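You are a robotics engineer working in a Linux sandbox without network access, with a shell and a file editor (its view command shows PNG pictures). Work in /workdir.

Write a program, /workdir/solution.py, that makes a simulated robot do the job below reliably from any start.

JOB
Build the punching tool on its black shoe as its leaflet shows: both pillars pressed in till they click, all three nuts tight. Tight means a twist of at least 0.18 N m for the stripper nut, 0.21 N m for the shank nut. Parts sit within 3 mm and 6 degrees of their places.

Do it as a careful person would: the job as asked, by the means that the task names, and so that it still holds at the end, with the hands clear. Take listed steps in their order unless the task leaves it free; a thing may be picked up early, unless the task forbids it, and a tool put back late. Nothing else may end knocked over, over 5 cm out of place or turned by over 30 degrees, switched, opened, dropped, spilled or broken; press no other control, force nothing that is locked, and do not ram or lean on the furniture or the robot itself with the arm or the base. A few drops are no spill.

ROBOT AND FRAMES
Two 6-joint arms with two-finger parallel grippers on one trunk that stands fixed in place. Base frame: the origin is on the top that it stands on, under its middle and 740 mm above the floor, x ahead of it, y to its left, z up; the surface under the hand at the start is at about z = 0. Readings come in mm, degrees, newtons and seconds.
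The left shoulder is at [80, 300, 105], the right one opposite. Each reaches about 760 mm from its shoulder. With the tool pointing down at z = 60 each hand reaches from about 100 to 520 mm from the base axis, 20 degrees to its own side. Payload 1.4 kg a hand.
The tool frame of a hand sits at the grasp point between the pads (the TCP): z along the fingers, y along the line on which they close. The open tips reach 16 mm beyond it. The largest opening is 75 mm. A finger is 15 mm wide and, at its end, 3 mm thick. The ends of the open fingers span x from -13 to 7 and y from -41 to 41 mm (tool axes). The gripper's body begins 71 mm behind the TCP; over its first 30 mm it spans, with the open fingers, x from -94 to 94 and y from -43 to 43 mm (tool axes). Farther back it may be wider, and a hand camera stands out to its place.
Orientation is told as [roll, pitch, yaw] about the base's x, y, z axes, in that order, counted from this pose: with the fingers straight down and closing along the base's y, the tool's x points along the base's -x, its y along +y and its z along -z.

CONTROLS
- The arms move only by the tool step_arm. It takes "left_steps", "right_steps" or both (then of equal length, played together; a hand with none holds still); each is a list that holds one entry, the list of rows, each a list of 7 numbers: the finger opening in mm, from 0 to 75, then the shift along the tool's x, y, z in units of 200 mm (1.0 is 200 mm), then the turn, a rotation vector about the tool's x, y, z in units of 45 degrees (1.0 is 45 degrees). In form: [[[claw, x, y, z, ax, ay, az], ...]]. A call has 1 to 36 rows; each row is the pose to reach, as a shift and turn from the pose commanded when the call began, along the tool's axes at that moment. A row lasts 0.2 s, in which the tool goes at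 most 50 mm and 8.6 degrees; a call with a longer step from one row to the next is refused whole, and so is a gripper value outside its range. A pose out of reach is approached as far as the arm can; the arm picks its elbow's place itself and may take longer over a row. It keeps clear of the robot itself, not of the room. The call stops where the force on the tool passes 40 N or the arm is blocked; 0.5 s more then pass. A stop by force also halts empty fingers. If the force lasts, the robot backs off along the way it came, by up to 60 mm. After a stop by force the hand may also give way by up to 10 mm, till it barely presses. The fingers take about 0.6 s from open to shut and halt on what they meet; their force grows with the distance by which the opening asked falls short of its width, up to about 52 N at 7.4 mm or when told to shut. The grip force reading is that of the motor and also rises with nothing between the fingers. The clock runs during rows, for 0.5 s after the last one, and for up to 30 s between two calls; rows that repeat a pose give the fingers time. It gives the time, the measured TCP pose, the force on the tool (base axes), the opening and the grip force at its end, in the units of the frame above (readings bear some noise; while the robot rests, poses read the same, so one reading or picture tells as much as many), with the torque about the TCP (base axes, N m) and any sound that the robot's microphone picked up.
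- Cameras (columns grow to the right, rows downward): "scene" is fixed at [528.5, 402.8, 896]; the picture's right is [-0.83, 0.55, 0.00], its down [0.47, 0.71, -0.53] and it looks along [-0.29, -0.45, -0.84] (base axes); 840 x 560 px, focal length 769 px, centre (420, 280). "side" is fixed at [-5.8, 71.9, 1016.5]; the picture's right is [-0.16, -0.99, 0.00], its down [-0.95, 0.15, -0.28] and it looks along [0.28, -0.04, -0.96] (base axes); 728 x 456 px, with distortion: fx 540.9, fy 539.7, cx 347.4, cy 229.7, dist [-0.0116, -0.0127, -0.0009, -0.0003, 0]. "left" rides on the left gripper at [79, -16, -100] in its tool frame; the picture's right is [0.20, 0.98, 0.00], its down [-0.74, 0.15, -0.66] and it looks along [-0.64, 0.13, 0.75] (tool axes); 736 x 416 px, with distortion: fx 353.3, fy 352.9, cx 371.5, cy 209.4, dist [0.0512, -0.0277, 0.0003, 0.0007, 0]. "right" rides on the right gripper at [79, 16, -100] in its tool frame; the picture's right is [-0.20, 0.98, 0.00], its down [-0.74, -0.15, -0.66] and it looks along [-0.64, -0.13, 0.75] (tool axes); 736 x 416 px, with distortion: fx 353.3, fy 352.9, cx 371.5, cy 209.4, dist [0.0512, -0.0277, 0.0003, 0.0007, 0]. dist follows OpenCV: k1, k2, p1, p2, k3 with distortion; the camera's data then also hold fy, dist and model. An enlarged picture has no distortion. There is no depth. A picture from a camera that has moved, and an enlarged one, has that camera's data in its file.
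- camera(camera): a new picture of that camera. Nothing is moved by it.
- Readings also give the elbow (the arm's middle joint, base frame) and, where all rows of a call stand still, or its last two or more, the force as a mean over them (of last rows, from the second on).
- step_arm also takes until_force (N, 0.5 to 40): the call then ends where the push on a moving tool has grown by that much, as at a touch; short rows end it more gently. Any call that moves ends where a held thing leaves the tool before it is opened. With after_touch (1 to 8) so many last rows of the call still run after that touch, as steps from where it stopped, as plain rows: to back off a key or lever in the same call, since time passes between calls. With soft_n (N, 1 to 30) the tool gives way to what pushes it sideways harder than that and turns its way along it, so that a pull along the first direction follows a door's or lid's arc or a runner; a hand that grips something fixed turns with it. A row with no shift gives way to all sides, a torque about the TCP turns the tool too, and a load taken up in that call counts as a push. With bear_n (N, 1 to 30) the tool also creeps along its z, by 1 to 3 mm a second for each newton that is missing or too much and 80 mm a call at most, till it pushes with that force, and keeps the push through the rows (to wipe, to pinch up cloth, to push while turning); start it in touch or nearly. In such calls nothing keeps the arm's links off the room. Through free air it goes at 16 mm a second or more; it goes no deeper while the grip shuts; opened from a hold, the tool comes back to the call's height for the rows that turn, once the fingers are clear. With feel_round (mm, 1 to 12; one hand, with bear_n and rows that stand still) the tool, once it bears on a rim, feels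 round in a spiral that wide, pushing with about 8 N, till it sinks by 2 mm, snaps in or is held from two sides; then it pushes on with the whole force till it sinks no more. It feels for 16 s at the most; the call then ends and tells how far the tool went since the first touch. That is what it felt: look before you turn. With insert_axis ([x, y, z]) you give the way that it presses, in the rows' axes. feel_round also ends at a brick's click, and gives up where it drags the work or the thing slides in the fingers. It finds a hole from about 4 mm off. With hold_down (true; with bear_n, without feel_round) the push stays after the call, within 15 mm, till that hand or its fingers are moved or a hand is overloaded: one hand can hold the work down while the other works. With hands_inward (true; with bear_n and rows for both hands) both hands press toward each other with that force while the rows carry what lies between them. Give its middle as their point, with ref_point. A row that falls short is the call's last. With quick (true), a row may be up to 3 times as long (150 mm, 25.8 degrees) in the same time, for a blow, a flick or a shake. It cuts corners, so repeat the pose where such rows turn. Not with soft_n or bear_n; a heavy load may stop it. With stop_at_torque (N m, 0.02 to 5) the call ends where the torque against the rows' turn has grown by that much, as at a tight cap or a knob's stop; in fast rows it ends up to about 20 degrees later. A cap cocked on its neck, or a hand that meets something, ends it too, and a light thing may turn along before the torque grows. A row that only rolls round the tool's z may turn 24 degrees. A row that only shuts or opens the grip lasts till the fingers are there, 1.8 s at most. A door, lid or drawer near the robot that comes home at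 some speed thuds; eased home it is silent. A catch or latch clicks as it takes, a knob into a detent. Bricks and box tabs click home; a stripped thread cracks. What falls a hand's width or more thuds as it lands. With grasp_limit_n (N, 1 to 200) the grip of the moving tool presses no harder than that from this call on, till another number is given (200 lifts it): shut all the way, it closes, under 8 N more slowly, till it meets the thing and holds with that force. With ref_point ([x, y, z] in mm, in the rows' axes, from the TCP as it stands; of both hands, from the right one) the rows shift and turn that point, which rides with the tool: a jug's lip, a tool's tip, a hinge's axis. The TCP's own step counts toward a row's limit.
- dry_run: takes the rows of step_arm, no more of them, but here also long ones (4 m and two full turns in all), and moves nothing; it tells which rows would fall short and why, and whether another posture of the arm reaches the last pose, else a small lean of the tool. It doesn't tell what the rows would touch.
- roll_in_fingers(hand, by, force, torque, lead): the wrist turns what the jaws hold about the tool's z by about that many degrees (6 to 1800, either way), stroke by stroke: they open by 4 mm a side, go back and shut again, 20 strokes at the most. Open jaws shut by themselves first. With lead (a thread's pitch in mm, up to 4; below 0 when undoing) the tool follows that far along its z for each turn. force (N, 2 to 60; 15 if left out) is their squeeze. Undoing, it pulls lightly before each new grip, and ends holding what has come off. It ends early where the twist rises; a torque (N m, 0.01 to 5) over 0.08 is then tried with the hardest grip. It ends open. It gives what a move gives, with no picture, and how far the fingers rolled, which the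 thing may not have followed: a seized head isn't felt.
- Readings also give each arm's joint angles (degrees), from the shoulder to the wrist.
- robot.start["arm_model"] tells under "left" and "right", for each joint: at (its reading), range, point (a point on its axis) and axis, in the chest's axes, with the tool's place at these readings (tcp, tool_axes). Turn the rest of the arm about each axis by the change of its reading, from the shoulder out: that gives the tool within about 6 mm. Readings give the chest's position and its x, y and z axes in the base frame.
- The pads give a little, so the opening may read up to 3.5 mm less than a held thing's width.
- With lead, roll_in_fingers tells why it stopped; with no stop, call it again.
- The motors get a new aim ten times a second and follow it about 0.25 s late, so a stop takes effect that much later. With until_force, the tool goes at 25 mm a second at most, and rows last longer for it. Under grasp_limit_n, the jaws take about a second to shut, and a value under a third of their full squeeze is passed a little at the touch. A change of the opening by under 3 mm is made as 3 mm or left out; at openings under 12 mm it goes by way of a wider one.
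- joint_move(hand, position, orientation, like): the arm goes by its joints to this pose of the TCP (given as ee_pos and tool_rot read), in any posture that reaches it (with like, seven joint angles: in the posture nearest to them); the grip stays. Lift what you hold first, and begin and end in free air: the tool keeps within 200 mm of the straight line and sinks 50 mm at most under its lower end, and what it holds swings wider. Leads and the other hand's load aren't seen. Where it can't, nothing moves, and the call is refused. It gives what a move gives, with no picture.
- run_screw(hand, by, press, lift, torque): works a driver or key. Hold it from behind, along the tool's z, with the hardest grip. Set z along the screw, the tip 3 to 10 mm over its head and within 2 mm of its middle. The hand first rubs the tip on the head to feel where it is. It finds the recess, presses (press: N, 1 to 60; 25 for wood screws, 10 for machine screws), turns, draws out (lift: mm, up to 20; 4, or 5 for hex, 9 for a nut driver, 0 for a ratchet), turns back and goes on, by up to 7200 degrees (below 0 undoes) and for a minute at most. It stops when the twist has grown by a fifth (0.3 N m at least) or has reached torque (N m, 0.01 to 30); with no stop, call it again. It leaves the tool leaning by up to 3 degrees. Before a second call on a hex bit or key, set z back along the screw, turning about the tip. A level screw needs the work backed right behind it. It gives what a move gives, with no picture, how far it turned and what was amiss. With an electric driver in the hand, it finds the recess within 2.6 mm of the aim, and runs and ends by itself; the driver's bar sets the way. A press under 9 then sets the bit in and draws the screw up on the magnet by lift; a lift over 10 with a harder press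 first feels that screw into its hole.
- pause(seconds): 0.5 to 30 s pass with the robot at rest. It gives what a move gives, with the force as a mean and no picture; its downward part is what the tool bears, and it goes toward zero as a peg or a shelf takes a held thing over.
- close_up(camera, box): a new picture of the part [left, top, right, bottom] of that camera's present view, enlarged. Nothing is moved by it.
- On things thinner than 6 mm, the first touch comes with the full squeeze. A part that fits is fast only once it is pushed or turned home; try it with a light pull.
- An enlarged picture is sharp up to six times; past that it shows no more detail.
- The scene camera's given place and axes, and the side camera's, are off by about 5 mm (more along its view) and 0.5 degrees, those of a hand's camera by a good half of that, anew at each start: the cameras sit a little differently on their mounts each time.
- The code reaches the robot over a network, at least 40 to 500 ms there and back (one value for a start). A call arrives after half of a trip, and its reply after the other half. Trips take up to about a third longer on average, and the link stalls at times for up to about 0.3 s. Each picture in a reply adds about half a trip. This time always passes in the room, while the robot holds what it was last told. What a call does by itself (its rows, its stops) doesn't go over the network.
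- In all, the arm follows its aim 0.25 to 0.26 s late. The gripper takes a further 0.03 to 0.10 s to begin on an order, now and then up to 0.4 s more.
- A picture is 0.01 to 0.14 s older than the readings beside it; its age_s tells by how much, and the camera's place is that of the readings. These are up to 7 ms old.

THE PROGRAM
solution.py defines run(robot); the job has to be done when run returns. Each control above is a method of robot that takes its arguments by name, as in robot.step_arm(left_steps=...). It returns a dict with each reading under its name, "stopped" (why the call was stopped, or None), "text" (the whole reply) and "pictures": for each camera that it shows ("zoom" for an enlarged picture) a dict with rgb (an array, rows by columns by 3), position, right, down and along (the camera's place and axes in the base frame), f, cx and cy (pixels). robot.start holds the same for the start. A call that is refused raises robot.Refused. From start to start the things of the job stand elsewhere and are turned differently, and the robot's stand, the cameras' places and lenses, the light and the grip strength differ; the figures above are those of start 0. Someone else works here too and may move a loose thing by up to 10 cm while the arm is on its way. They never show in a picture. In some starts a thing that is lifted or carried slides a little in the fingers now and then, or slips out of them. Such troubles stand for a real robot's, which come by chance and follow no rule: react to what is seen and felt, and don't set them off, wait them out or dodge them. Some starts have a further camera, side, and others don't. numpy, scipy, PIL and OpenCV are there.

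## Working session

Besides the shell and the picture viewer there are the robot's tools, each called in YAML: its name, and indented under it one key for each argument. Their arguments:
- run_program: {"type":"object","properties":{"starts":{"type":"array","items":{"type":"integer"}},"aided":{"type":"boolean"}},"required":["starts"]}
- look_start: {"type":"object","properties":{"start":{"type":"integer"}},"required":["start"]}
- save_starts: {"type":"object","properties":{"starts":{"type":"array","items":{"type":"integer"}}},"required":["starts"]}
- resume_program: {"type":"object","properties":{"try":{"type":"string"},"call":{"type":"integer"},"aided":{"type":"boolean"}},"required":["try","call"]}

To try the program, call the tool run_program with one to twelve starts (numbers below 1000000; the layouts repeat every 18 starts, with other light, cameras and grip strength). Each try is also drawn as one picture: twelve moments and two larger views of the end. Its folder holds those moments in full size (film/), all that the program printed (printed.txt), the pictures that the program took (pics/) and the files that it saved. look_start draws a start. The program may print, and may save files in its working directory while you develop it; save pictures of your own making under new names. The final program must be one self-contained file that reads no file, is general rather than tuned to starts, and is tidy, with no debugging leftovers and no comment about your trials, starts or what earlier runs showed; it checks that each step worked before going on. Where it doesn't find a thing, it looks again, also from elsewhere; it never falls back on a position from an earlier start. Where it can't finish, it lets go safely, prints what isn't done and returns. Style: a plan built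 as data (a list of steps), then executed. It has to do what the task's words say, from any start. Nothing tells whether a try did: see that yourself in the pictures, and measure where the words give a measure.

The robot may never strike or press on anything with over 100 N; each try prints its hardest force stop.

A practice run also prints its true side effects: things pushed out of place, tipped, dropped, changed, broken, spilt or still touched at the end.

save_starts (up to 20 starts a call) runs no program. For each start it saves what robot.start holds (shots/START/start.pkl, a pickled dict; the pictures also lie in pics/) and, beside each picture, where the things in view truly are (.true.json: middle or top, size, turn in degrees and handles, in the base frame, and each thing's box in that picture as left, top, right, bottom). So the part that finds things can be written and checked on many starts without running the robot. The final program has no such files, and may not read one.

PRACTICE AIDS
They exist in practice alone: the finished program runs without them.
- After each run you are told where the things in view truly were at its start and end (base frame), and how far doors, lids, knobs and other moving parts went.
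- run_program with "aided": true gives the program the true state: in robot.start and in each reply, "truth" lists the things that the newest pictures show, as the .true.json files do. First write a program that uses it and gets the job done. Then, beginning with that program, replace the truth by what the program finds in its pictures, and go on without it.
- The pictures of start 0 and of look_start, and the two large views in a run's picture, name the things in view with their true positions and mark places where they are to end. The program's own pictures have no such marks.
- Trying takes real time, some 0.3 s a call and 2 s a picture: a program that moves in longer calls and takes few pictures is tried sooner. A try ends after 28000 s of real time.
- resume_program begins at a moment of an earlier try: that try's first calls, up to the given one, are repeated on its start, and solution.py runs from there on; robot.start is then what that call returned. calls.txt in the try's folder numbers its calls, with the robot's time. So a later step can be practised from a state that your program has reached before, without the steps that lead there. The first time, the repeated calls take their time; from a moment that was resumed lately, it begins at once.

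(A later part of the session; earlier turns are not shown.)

View /workdir/runs/002_start0/pics/009_zoom.png

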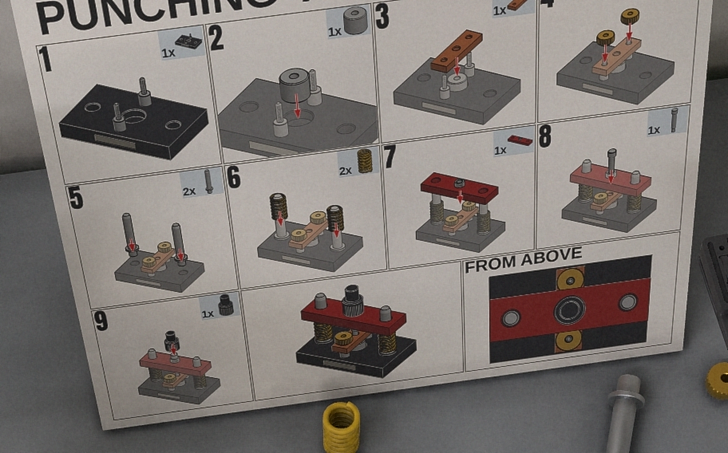

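View /workdir/runs/002_start0/pics/001_zoom.png

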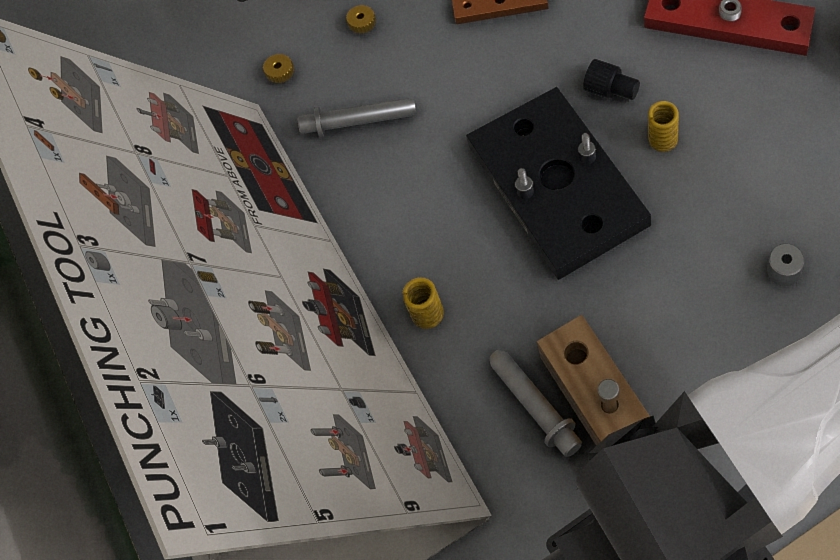

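View /workdir/runs/002_start0/pics/008_zoom.png

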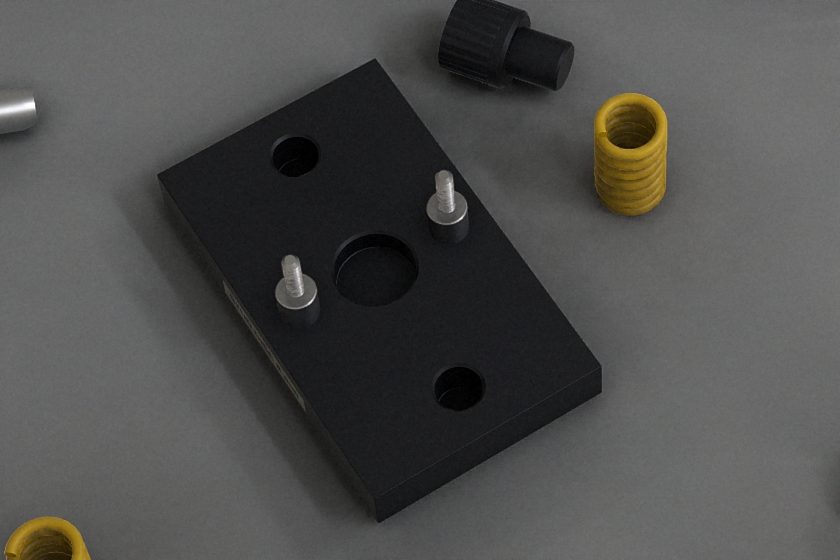

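```bash
cd /workdir; python3 -c "
from PIL import Image
ims=[Image.open(f'runs/002_start0/pics/0{i}_zoom.png') for i in (10,11,12,13)]
W=Image.new('RGB',(1456,912))
for i,m in enumerate(ims): W.paste(m,((i%2)*728,(i//2)*456))
W.save('pics/leaf.png')
import pickle
for g in range(3):
    W=Image.new('RGB',(840*2,560*3))
    for i in range(6):
        s=pickle.load(open(f'shots/{g*6+i}/start.pkl','rb'))
        W.paste(Image.fromarray(s['pictures']['scene']['rgb']),((i%2)*840,(i//2)*560))
        print(g*6+i,list(s['pictures']),s['pictures']['scene']['position'],s['pictures']['scene']['along'],s['pictures']['scene']['f'],s['pictures']['scene']['rgb'].shape, s['left_ee_pos'],s['right_ee_pos'])
    W.save(f'pics/scenes{g}.png')
"
python3 - <<'EOF'
import json,glob
for i in range(18):
    d={}
    for f in glob.glob(f'/workdir/shots/{i}/pics/*.true.json'):
        for t in json.load(open(f))['things']:
            d[(t['name'],tuple(t['centre']))]=t
    print('---',i)
    for k,t in sorted(d.items()):
        if any(w in t['name'] for w in('die','stripper','punch','pillar','shank')): print('  ',t['name'],t['centre'],t['size'],t['yaw'],t['tilt'])
    print('   other',set(t['name'] for t in d.values() if not any(w in t['name'] for w in('die','stripper','punch','pillar','shank'))))
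EOF
```

```text
0 ['scene', 'right', 'left', 'side'] [528.5 402.8 896. ] [-0.2944 -0.4464 -0.845 ] 769.3 (560, 840, 3) [397.2, 296.7, 110.0] [396.9, -297.1, 118.4]
1 ['scene', 'right', 'left', 'side'] [-373.7  430.5  716.8] [ 0.604  -0.5237 -0.6008] 769.3 (560, 840, 3) [398.2, 296.5, 109.2] [397.3, -297.0, 117.7]
2 ['scene', 'right', 'left', 'side'] [-212.5  351.6  796.6] [ 0.5509 -0.3947 -0.7353] 769.3 (560, 840, 3) [397.9, 296.5, 105.5] [399.6, -297.1, 126.8]
3 ['scene', 'right', 'left', 'side'] [-155.8  342.5  913. ] [ 0.3477 -0.4545 -0.8201] 769.3 (560, 840, 3) [397.2, 296.4, 122.4] [398.9, -297.2, 126.4]
4 ['scene', 'right', 'left', 'side'] [-350.8  427.5  527.5] [ 0.7572 -0.5131 -0.4043] 769.3 (560, 840, 3) [397.7, 296.2, 109.2] [397.0, -296.4, 117.0]
5 ['scene', 'right', 'left', 'side'] [ -96.  -376.5  842. ] [ 0.4183  0.4535 -0.787 ] 643.3 (560, 840, 3) [395.9, 296.6, 109.9] [396.7, -296.8, 118.0]
6 ['scene', 'right', 'left', 'side'] [-124.6  484.8  832.2] [ 0.3934 -0.6323 -0.6674] 769.3 (560, 840, 3) [397.1, 296.5, 122.0] [395.2, -296.3, 122.7]
7 ['scene', 'right', 'left', 'side'] [-142.7 -440.8  880.7] [ 0.4383  0.4384 -0.7847] 723.1 (560, 840, 3) [396.8, 296.8, 109.9] [396.3, -297.0, 118.3]
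8 ['scene', 'right', 'left', 'side'] [-97.9 395.4 912.9] [ 0.339  -0.458  -0.8218] 769.3 (560, 840, 3) [397.6, 296.3, 106.5] [396.8, -296.5, 117.4]
9 ['scene', 'right', 'left', 'side'] [-419.4 1021.  1236.7] [ 0.4119 -0.6174 -0.6702] 769.3 (560, 840, 3) [397.5, 296.9, 109.1] [397.2, -297.0, 116.8]
10 ['scene', 'right', 'left', 'side'] [-384.2  422.6  646.5] [ 0.6865 -0.498  -0.5298] 769.3 (560, 840, 3) [396.8, 296.8, 115.3] [397.3, -296.3, 123.7]
11 ['scene', 'right', 'left', 'side'] [596.2 423.2 845.6] [-0.343  -0.5268 -0.7777] 754.6 (560, 840, 3) [397.7, 296.6, 106.6] [396.6, -296.5, 117.4]
12 ['scene', 'right', 'left', 'side'] [-257.5  366.2  797.9] [ 0.5453 -0.3721 -0.7511] 769.3 (560, 840, 3) [397.9, 296.8, 120.7] [394.5, -296.7, 119.9]
13 ['scene', 'right', 'left', 'side'] [-109.1  352.   941.7] [ 0.3962 -0.3874 -0.8324] 687.4 (560, 840, 3) [395.6, 296.6, 108.2] [398.3, -296.6, 116.1]
14 ['scene', 'right', 'left', 'side'] [ 626.3 -348.1  822.1] [-0.412   0.4062 -0.8157] 551.3 (560, 840, 3) [397.3, 296.9, 109.7] [397.1, -296.5, 117.4]
15 ['scene', 'right', 'left', 'side'] [518.8 407.  845.1] [-0.2598 -0.494  -0.8298] 769.3 (560, 840, 3) [397.4, 296.4, 109.3] [396.7, -296.6, 117.7]
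16 ['scene', 'right', 'left', 'side'] [-154.9 -374.8  870.9] [ 0.3786  0.4526 -0.8074] 725.4 (560, 840, 3) [394.6, 296.7, 128.2] [397.3, -296.9, 121.9]
17 ['scene', 'right', 'left', 'side'] [ 79.4 430.4 847.7] [ 0.2085 -0.5807 -0.787 ] 721.5 (560, 840, 3) [396.9, 296.1, 109.6] [397.6, -296.4, 117.5]
--- 0
   die shoe [330.0, -50.0, 28.0] [150.0, 90.0, 55.0] -90.0 0
   die spring [231.0, -39.0, 22.0] [25.0, 25.0, 44.0] -11.0 0
   die spring [476.0, -7.0, 22.0] [25.0, 25.0, 44.0] -32.0 0
   guide pillar [442.0, -199.0, 11.0] [26.0, 26.0, 99.0] 160.0 94
   guide pillar [443.0, 104.0, 11.0] [26.0, 26.0, 99.0] -83.0 94
   punch plate [112.0, -110.0, 13.0] [150.0, 44.0, 26.0] 135.0 0
   round die [217.0, 118.0, 11.0] [27.0, 27.0, 22.0] -98.0 0
   round punch [400.0, 145.0, 37.0] [15.0, 15.0, 65.0] -90.0 0
   shank nut [241.0, -105.0, 15.0] [29.0, 29.0, 44.0] -55.0 90
   stripper bar [277.0, -242.0, 5.0] [26.0, 86.0, 10.0] -111.0 0
   stripper nut [394.0, -292.0, 7.0] [25.0, 25.0, 14.0] 89.0 0
   stripper nut [479.0, -284.0, 7.0] [25.0, 25.0, 14.0] -78.0 0
   other {'round stone', 'necklace leaflet', 'hexagon stone'}
--- 1
   die shoe [295.0, -7.0, 28.0] [150.0, 90.0, 55.0] -164.0 0
   die spring [143.0, 15.0, 22.0] [25.0, 25.0, 44.0] 134.0 0
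   die spring [159.0, 119.0, 22.0] [25.0, 25.0, 44.0] 37.0 0
   guide pillar [136.0, -80.0, 11.0] [26.0, 26.0, 99.0] -148.0 94
   guide pillar [343.0, 178.0, 11.0] [26.0, 26.0, 99.0] 162.0 94
   punch plate [262.0, -430.0, 13.0] [150.0, 44.0, 26.0] -9.0 0
   round die [382.0, 171.0, 11.0] [27.0, 27.0, 22.0] 156.0 0
   round punch [300.0, 145.0, 37.0] [15.0, 15.0, 65.0] -90.0 0
   shank nut [289.0, -159.0, 15.0] [29.0, 29.0, 44.0] -136.0 90
   stripper bar [-10.0, -200.0, 5.0] [26.0, 86.0, 10.0] 168.0 0
   stripper nut [185.0, -158.0, 7.0] [25.0, 25.0, 14.0] 145.0 0
   stripper nut [334.0, -258.0, 7.0] [25.0, 25.0, 14.0] 46.0 0
   other {'round stone', 'small round stone', 'hexagon stone'}
--- 2
   die shoe [217.0, 88.0, 28.0] [150.0, 90.0, 55.0] 106.0 0
   die spring [315.0, 206.0, 22.0] [25.0, 25.0, 44.0] 25.0 0
   die spring [347.0, -73.0, 22.0] [25.0, 25.0, 44.0] -74.0 0
   guide pillar [325.0, -155.0, 11.0] [26.0, 26.0, 99.0] -147.0 94
   guide pillar [426.0, 60.0, 11.0] [26.0, 26.0, 99.0] -130.0 94
   punch plate [373.0, -275.0, 13.0] [150.0, 44.0, 26.0] 91.0 0
   round die [348.0, 50.0, 11.0] [27.0, 27.0, 22.0] 76.0 0
   round punch [400.0, 145.0, 37.0] [15.0, 15.0, 65.0] -90.0 0
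   shank nut [57.0, -143.0, 15.0] [29.0, 29.0, 44.0] 28.0 90
   stripper bar [440.0, -64.0, 5.0] [26.0, 86.0, 10.0] 4.0 0
   stripper nut [443.0, -178.0, 7.0] [25.0, 25.0, 14.0] -179.0 0
   stripper nut [462.0, -291.0, 7.0] [25.0, 25.0, 14.0] 10.0 0
   other {'round stone', 'small round stone', 'hexagon stone'}
--- 3
   die shoe [340.0, -41.0, 28.0] [150.0, 90.0, 55.0] -169.0 0
   die spring [172.0, 180.0, 22.0] [25.0, 25.0, 44.0] -67.0 0
   die spring [298.0, 172.0, 22.0] [25.0, 25.0, 44.0] -22.0 0
   guide pillar [153.0, -28.0, 11.0] [26.0, 26.0, 99.0] -5.0 94
   guide pillar [360.0, 185.0, 11.0] [26.0, 26.0, 99.0] 159.0 94
   punch plate [170.0, -396.0, 13.0] [150.0, 44.0, 26.0] -88.0 0
   round die [100.0, -64.0, 11.0] [27.0, 27.0, 22.0] -31.0 0
   round punch [350.0, 95.0, 37.0] [15.0, 15.0, 65.0] -90.0 0
   shank nut [322.0, -143.0, 15.0] [29.0, 29.0, 44.0] 3.0 90
   stripper bar [143.0, -235.0, 5.0] [26.0, 86.0, 10.0] 84.0 0
   stripper nut [130.0, -123.0, 7.0] [25.0, 25.0, 14.0] -70.0 0
   stripper nut [211.0, -89.0, 7.0] [25.0, 25.0, 14.0] 55.0 0
   other {'round stone', 'small round stone', 'square stone', 'hexagon stone'}
--- 4
   die shoe [324.0, -172.0, 28.0] [150.0, 90.0, 55.0] -89.0 0
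   die spring [215.0, -190.0, 22.0] [25.0, 25.0, 44.0] -120.0 0
   die spring [473.0, 90.0, 22.0] [25.0, 25.0, 44.0] -54.0 0
   guide pillar [249.0, 60.0, 11.0] [26.0, 26.0, 99.0] -86.0 94
   guide pillar [431.0, -28.0, 11.0] [26.0, 26.0, 99.0] -144.0 94
   punch plate [176.0, -421.0, 13.0] [150.0, 44.0, 26.0] -69.0 0
   round die [341.0, 153.0, 11.0] [27.0, 27.0, 22.0] 73.0 0
   round punch [400.0, 45.0, 37.0] [15.0, 15.0, 65.0] -90.0 0
   shank nut [378.0, -431.0, 15.0] [29.0, 29.0, 44.0] 151.0 90
   stripper bar [270.0, -318.0, 5.0] [26.0, 86.0, 10.0] 172.0 0
   stripper nut [417.0, -160.0, 7.0] [25.0, 25.0, 14.0] -113.0 0
   stripper nut [425.0, -227.0, 7.0] [25.0, 25.0, 14.0] 93.0 0
   other {'round stone', 'small round stone', 'square stone', 'hexagon stone'}
--- 5
   die shoe [282.0, 30.0, 28.0] [150.0, 90.0, 55.0] 175.0 0
   die spring [199.0, 229.0, 22.0] [25.0, 25.0, 44.0] 56.0 0
   die spring [206.0, 138.0, 22.0] [25.0, 25.0, 44.0] 8.0 0
   guide pillar [325.0, 192.0, 11.0] [26.0, 26.0, 99.0] -105.0 94
   guide pillar [427.0, 48.0, 11.0] [26.0, 26.0, 99.0] 177.0 94
   punch plate [339.0, -158.0, 13.0] [150.0, 44.0, 26.0] -38.0 0
   round die [469.0, -41.0, 11.0] [27.0, 27.0, 22.0] 43.0 0
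   round punch [400.0, 245.0, 37.0] [15.0, 15.0, 65.0] -90.0 0
   shank nut [91.0, -140.0, 15.0] [29.0, 29.0, 44.0] -3.0 90
   stripper bar [453.0, -257.0, 5.0] [26.0, 86.0, 10.0] 179.0 0
   stripper nut [399.0, -4.0, 7.0] [25.0, 25.0, 14.0] -80.0 0
   stripper nut [460.0, 16.0, 7.0] [25.0, 25.0, 14.0] 5.0 0
   other {'round stone', 'small round stone', 'hexagon stone'}
--- 6
   die shoe [273.0, -194.0, 28.0] [150.0, 90.0, 55.0] -89.0 0
   die spring [118.0, -154.0, 22.0] [25.0, 25.0, 44.0] -71.0 0
   die spring [307.0, 8.0, 22.0] [25.0, 25.0, 44.0] -6.0 0
   guide pillar [396.0, 93.0, 11.0] [26.0, 26.0, 99.0] 87.0 94
   guide pillar [404.0, -130.0, 11.0] [26.0, 26.0, 99.0] -18.0 94
   punch plate [179.0, -359.0, 13.0] [150.0, 44.0, 26.0] -85.0 0
   round die [204.0, -64.0, 11.0] [27.0, 27.0, 22.0] -74.0 0
   round punch [350.0, 45.0, 37.0] [15.0, 15.0, 65.0] -90.0 0
   shank nut [249.0, -425.0, 15.0] [29.0, 29.0, 44.0] 25.0 90
   stripper bar [402.0, -411.0, 5.0] [26.0, 86.0, 10.0] -124.0 0
   stripper nut [251.0, -58.0, 7.0] [25.0, 25.0, 14.0] 171.0 0
   stripper nut [309.0, -392.0, 7.0] [25.0, 25.0, 14.0] 7.0 0
   other {'round stone', 'small round stone', 'square stone', 'necklace leaflet'}
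--- 7
   die shoe [179.0, 35.0, 28.0] [150.0, 90.0, 55.0] -5.0 0
   die spring [277.0, 264.0, 22.0] [25.0, 25.0, 44.0] -126.0 0
   die spring [332.0, 62.0, 22.0] [25.0, 25.0, 44.0] -141.0 0
   guide pillar [336.0, 249.0, 11.0] [26.0, 26.0, 99.0] 8.0 94
   guide pillar [436.0, 153.0, 11.0] [26.0, 26.0, 99.0] -92.0 94
   punch plate [309.0, -208.0, 13.0] [150.0, 44.0, 26.0] 100.0 0
   round die [293.0, -22.0, 11.0] [27.0, 27.0, 22.0] -81.0 0
   round punch [400.0, 145.0, 37.0] [15.0, 15.0, 65.0] -90.0 0
   shank nut [89.0, -134.0, 15.0] [29.0, 29.0, 44.0] 129.0 90
   stripper bar [323.0, -381.0, 5.0] [26.0, 86.0, 10.0] 121.0 0
   stripper nut [135.0, -197.0, 7.0] [25.0, 25.0, 14.0] -138.0 0
   stripper nut [417.0, -103.0, 7.0] [25.0, 25.0, 14.0] -108.0 0
   other {'round stone', 'small round stone', 'hexagon stone'}
--- 8
   die shoe [179.0, -61.0, 28.0] [150.0, 90.0, 55.0] 167.0 0
   die spring [93.0, 140.0, 22.0] [25.0, 25.0, 44.0] 170.0 0
   die spring [347.0, 89.0, 22.0] [25.0, 25.0, 44.0] 7.0 0
   guide pillar [278.0, 136.0, 11.0] [26.0, 26.0, 99.0] 92.0 94
   guide pillar [388.0, -51.0, 11.0] [26.0, 26.0, 99.0] -138.0 94
   punch plate [268.0, -247.0, 13.0] [150.0, 44.0, 26.0] -49.0 0
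   round die [385.0, 13.0, 11.0] [27.0, 27.0, 22.0] 112.0 0
   round punch [400.0, 145.0, 37.0] [15.0, 15.0, 65.0] -90.0 0
   shank nut [492.0, -318.0, 15.0] [29.0, 29.0, 44.0] 19.0 90
   stripper bar [308.0, -41.0, 5.0] [26.0, 86.0, 10.0] 179.0 0
   stripper nut [149.0, -333.0, 7.0] [25.0, 25.0, 14.0] 104.0 0
   stripper nut [461.0, -247.0, 7.0] [25.0, 25.0, 14.0] 16.0 0
   other {'round stone', 'small round stone', 'hexagon stone'}
--- 9
   die shoe [200.0, -8.0, 28.0] [150.0, 90.0, 55.0] 87.0 0
   die spring [347.0, -41.0, 22.0] [25.0, 25.0, 44.0] 172.0 0
   die spring [437.0, 158.0, 22.0] [25.0, 25.0, 44.0] 15.0 0
   guide pillar [169.0, 151.0, 11.0] [26.0, 26.0, 99.0] -138.0 94
   guide pillar [358.0, 260.0, 11.0] [26.0, 26.0, 99.0] 34.0 94
   punch plate [190.0, -195.0, 13.0] [150.0, 44.0, 26.0] 20.0 0
   round die [449.0, 264.0, 11.0] [27.0, 27.0, 22.0] 133.0 0
   round punch [350.0, 145.0, 37.0] [15.0, 15.0, 65.0] -90.0 0
   shank nut [262.0, -439.0, 15.0] [29.0, 29.0, 44.0] -95.0 90
   stripper bar [338.0, -186.0, 5.0] [26.0, 86.0, 10.0] 154.0 0
   stripper nut [220.0, -284.0, 7.0] [25.0, 25.0, 14.0] 62.0 0
   stripper nut [290.0, -77.0, 7.0] [25.0, 25.0, 14.0] -13.0 0
   other {'round stone', 'small round stone', 'hexagon stone'}
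--- 10
   die shoe [185.0, -144.0, 28.0] [150.0, 90.0, 55.0] 167.0 0
   die spring [222.0, 29.0, 22.0] [25.0, 25.0, 44.0] 33.0 0
   die spring [323.0, -24.0, 22.0] [25.0, 25.0, 44.0] -82.0 0
   guide pillar [388.0, 154.0, 11.0] [26.0, 26.0, 99.0] -15.0 94
   guide pillar [418.0, -137.0, 11.0] [26.0, 26.0, 99.0] 37.0 94
   punch plate [282.0, -341.0, 13.0] [150.0, 44.0, 26.0] 85.0 0
   round die [163.0, 32.0, 11.0] [27.0, 27.0, 22.0] 53.0 0
   round punch [400.0, 45.0, 37.0] [15.0, 15.0, 65.0] -90.0 0
   shank nut [383.0, -489.0, 15.0] [29.0, 29.0, 44.0] -141.0 90
   stripper bar [422.0, -217.0, 5.0] [26.0, 86.0, 10.0] -85.0 0
   stripper nut [201.0, -303.0, 7.0] [25.0, 25.0, 14.0] -113.0 0
   stripper nut [391.0, -54.0, 7.0] [25.0, 25.0, 14.0] 99.0 0
   other {'round stone', 'small round stone', 'square stone', 'hexagon stone'}
--- 11
   die shoe [332.0, -175.0, 28.0] [150.0, 90.0, 55.0] 96.0 0
   die spring [169.0, 34.0, 22.0] [25.0, 25.0, 44.0] 136.0 0
   die spring [283.0, -28.0, 22.0] [25.0, 25.0, 44.0] -2.0 0
   guide pillar [331.0, 117.0, 11.0] [26.0, 26.0, 99.0] 180.0 94
   guide pillar [473.0, 82.0, 11.0] [26.0, 26.0, 99.0] 0.0 94
   punch plate [162.0, -118.0, 13.0] [150.0, 44.0, 26.0] 67.0 0
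   round die [357.0, 46.0, 11.0] [27.0, 27.0, 22.0] 12.0 0
   round punch [400.0, -5.0, 37.0] [15.0, 15.0, 65.0] -90.0 0
   shank nut [440.0, -272.0, 15.0] [29.0, 29.0, 44.0] 47.0 90
   stripper bar [386.0, -435.0, 5.0] [26.0, 86.0, 10.0] -93.0 0
   stripper nut [296.0, -370.0, 7.0] [25.0, 25.0, 14.0] -115.0 0
   stripper nut [419.0, -193.0, 7.0] [25.0, 25.0, 14.0] 128.0 0
   other {'round stone', 'small round stone', 'square stone', 'hexagon stone'}
--- 12
   die shoe [268.0, -26.0, 28.0] [150.0, 90.0, 55.0] -87.0 0
   die spring [254.0, 225.0, 22.0] [25.0, 25.0, 44.0] -53.0 0
   die spring [312.0, 240.0, 22.0] [25.0, 25.0, 44.0] -42.0 0
   guide pillar [159.0, 183.0, 11.0] [26.0, 26.0, 99.0] 142.0 94
   guide pillar [287.0, 101.0, 11.0] [26.0, 26.0, 99.0] 102.0 94
   punch plate [216.0, -236.0, 13.0] [150.0, 44.0, 26.0] -106.0 0
   round die [351.0, 53.0, 11.0] [27.0, 27.0, 22.0] 113.0 0
   round punch [350.0, 195.0, 37.0] [15.0, 15.0, 65.0] -90.0 0
   shank nut [346.0, -293.0, 15.0] [29.0, 29.0, 44.0] 40.0 90
   stripper bar [160.0, 80.0, 5.0] [26.0, 86.0, 10.0] -30.0 0
   stripper nut [79.0, -54.0, 7.0] [25.0, 25.0, 14.0] -138.0 0
   stripper nut [324.0, -195.0, 7.0] [25.0, 25.0, 14.0] -8.0 0
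   other {'round stone', 'small round stone', 'hexagon stone'}
--- 13
   die shoe [343.0, -198.0, 28.0] [150.0, 90.0, 55.0] -90.0 0
   die spring [150.0, -59.0, 22.0] [25.0, 25.0, 44.0] -4.0 0
   die spring [235.0, 66.0, 22.0] [25.0, 25.0, 44.0] 98.0 0
   guide pillar [301.0, 23.0, 11.0] [26.0, 26.0, 99.0] -99.0 94
   guide pillar [486.0, 134.0, 11.0] [26.0, 26.0, 99.0] 90.0 94
   punch plate [196.0, -174.0, 13.0] [150.0, 44.0, 26.0] -118.0 0
   round die [155.0, 94.0, 11.0] [27.0, 27.0, 22.0] -83.0 0
   round punch [400.0, 45.0, 37.0] [15.0, 15.0, 65.0] -90.0 0
   shank nut [438.0, -219.0, 15.0] [29.0, 29.0, 44.0] -52.0 90
   stripper bar [403.0, -447.0, 5.0] [26.0, 86.0, 10.0] 42.0 0
   stripper nut [138.0, -435.0, 7.0] [25.0, 25.0, 14.0] -72.0 0
   stripper nut [313.0, -415.0, 7.0] [25.0, 25.0, 14.0] 147.0 0
   other {'round stone', 'small round stone', 'square stone', 'hexagon stone'}
--- 14
   die shoe [330.0, -50.0, 28.0] [150.0, 90.0, 55.0] -90.0 0
   die spring [120.0, -108.0, 22.0] [25.0, 25.0, 44.0] -10.0 0
   die spring [469.0, 74.0, 22.0] [25.0, 25.0, 44.0] 147.0 0
   guide pillar [150.0, 6.0, 20.0] [26.0, 26.0, 99.0] 91.0 106
   guide pillar [166.0, 184.0, 11.0] [26.0, 26.0, 99.0] 67.0 94
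   punch plate [377.0, -231.0, 13.0] [150.0, 44.0, 26.0] -94.0 0
   round die [153.0, -46.0, 11.0] [27.0, 27.0, 22.0] -81.0 0
   round punch [400.0, 145.0, 37.0] [15.0, 15.0, 65.0] -90.0 0
   shank nut [260.0, -198.0, 15.0] [29.0, 29.0, 44.0] 44.0 90
   stripper bar [221.0, -17.0, 5.0] [26.0, 86.0, 10.0] 15.0 0
   stripper nut [311.0, -337.0, 7.0] [25.0, 25.0, 14.0] -179.0 0
   stripper nut [407.0, 19.0, 7.0] [25.0, 25.0, 14.0] 133.0 0
   other {'round stone', 'small round stone', 'hexagon stone'}
--- 15
   die shoe [346.0, -54.0, 28.0] [150.0, 90.0, 55.0] -93.0 0
   die spring [235.0, 124.0, 22.0] [25.0, 25.0, 44.0] -121.0 0
   die spring [453.0, 70.0, 22.0] [25.0, 25.0, 44.0] -26.0 0
   guide pillar [209.0, -45.0, 11.0] [26.0, 26.0, 99.0] 79.0 94
   guide pillar [263.0, -98.0, 11.0] [26.0, 26.0, 99.0] -32.0 94
   punch plate [208.0, -239.0, 13.0] [150.0, 44.0, 26.0] -34.0 0
   round die [333.0, 93.0, 11.0] [27.0, 27.0, 22.0] -177.0 0
   round punch [400.0, 145.0, 37.0] [15.0, 15.0, 65.0] -90.0 0
   shank nut [385.0, -295.0, 15.0] [29.0, 29.0, 44.0] 145.0 90
   stripper bar [450.0, -71.0, 5.0] [26.0, 86.0, 10.0] 147.0 0
   stripper nut [261.0, -39.0, 7.0] [25.0, 25.0, 14.0] -13.0 0
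   stripper nut [459.0, -182.0, 7.0] [25.0, 25.0, 14.0] 129.0 0
   other {'round stone', 'small round stone', 'hexagon stone'}
--- 16
   die shoe [340.0, -19.0, 28.0] [150.0, 90.0, 55.0] 134.0 0
   die spring [114.0, 207.0, 22.0] [25.0, 25.0, 44.0] 88.0 0
   die spring [394.0, 294.0, 22.0] [25.0, 25.0, 44.0] -177.0 0
   guide pillar [112.0, 123.0, 11.0] [26.0, 26.0, 99.0] 21.0 94
   guide pillar [164.0, 79.0, 11.0] [26.0, 26.0, 99.0] 93.0 94
   punch plate [141.0, -147.0, 13.0] [150.0, 44.0, 26.0] 13.0 0
   round die [276.0, 136.0, 11.0] [27.0, 27.0, 22.0] 115.0 0
   round punch [350.0, 145.0, 37.0] [15.0, 15.0, 65.0] -90.0 0
   shank nut [-4.0, -101.0, 15.0] [29.0, 29.0, 44.0] -93.0 90
   stripper bar [205.0, -46.0, 5.0] [26.0, 86.0, 10.0] -34.0 0
   stripper nut [306.0, -206.0, 7.0] [25.0, 25.0, 14.0] 143.0 0
   stripper nut [417.0, -185.0, 7.0] [25.0, 25.0, 14.0] -41.0 0
   other {'round stone', 'small round stone', 'hexagon stone'}
--- 17
   die shoe [326.0, -230.0, 28.0] [150.0, 90.0, 55.0] 179.0 0
   die spring [280.0, 29.0, 22.0] [25.0, 25.0, 44.0] 126.0 0
   die spring [410.0, -143.0, 22.0] [25.0, 25.0, 44.0] 105.0 0
   guide pillar [222.0, 102.0, 11.0] [26.0, 26.0, 99.0] 159.0 94
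   guide pillar [440.0, -51.0, 11.0] [26.0, 26.0, 99.0] -170.0 94
   punch plate [165.0, -415.0, 13.0] [150.0, 44.0, 26.0] 54.0 0
   round die [301.0, -116.0, 11.0] [27.0, 27.0, 22.0] -72.0 0
   round punch [400.0, 45.0, 37.0] [15.0, 15.0, 65.0] -90.0 0
   shank nut [155.0, -141.0, 15.0] [29.0, 29.0, 44.0] 43.0 90
   stripper bar [327.0, -360.0, 5.0] [26.0, 86.0, 10.0] -170.0 0
   stripper nut [397.0, -364.0, 7.0] [25.0, 25.0, 14.0] -95.0 0
   stripper nut [433.0, -424.0, 7.0] [25.0, 25.0, 14.0] 48.0 0
   other {'round stone', 'small round stone', 'square stone', 'hexagon stone'}
```

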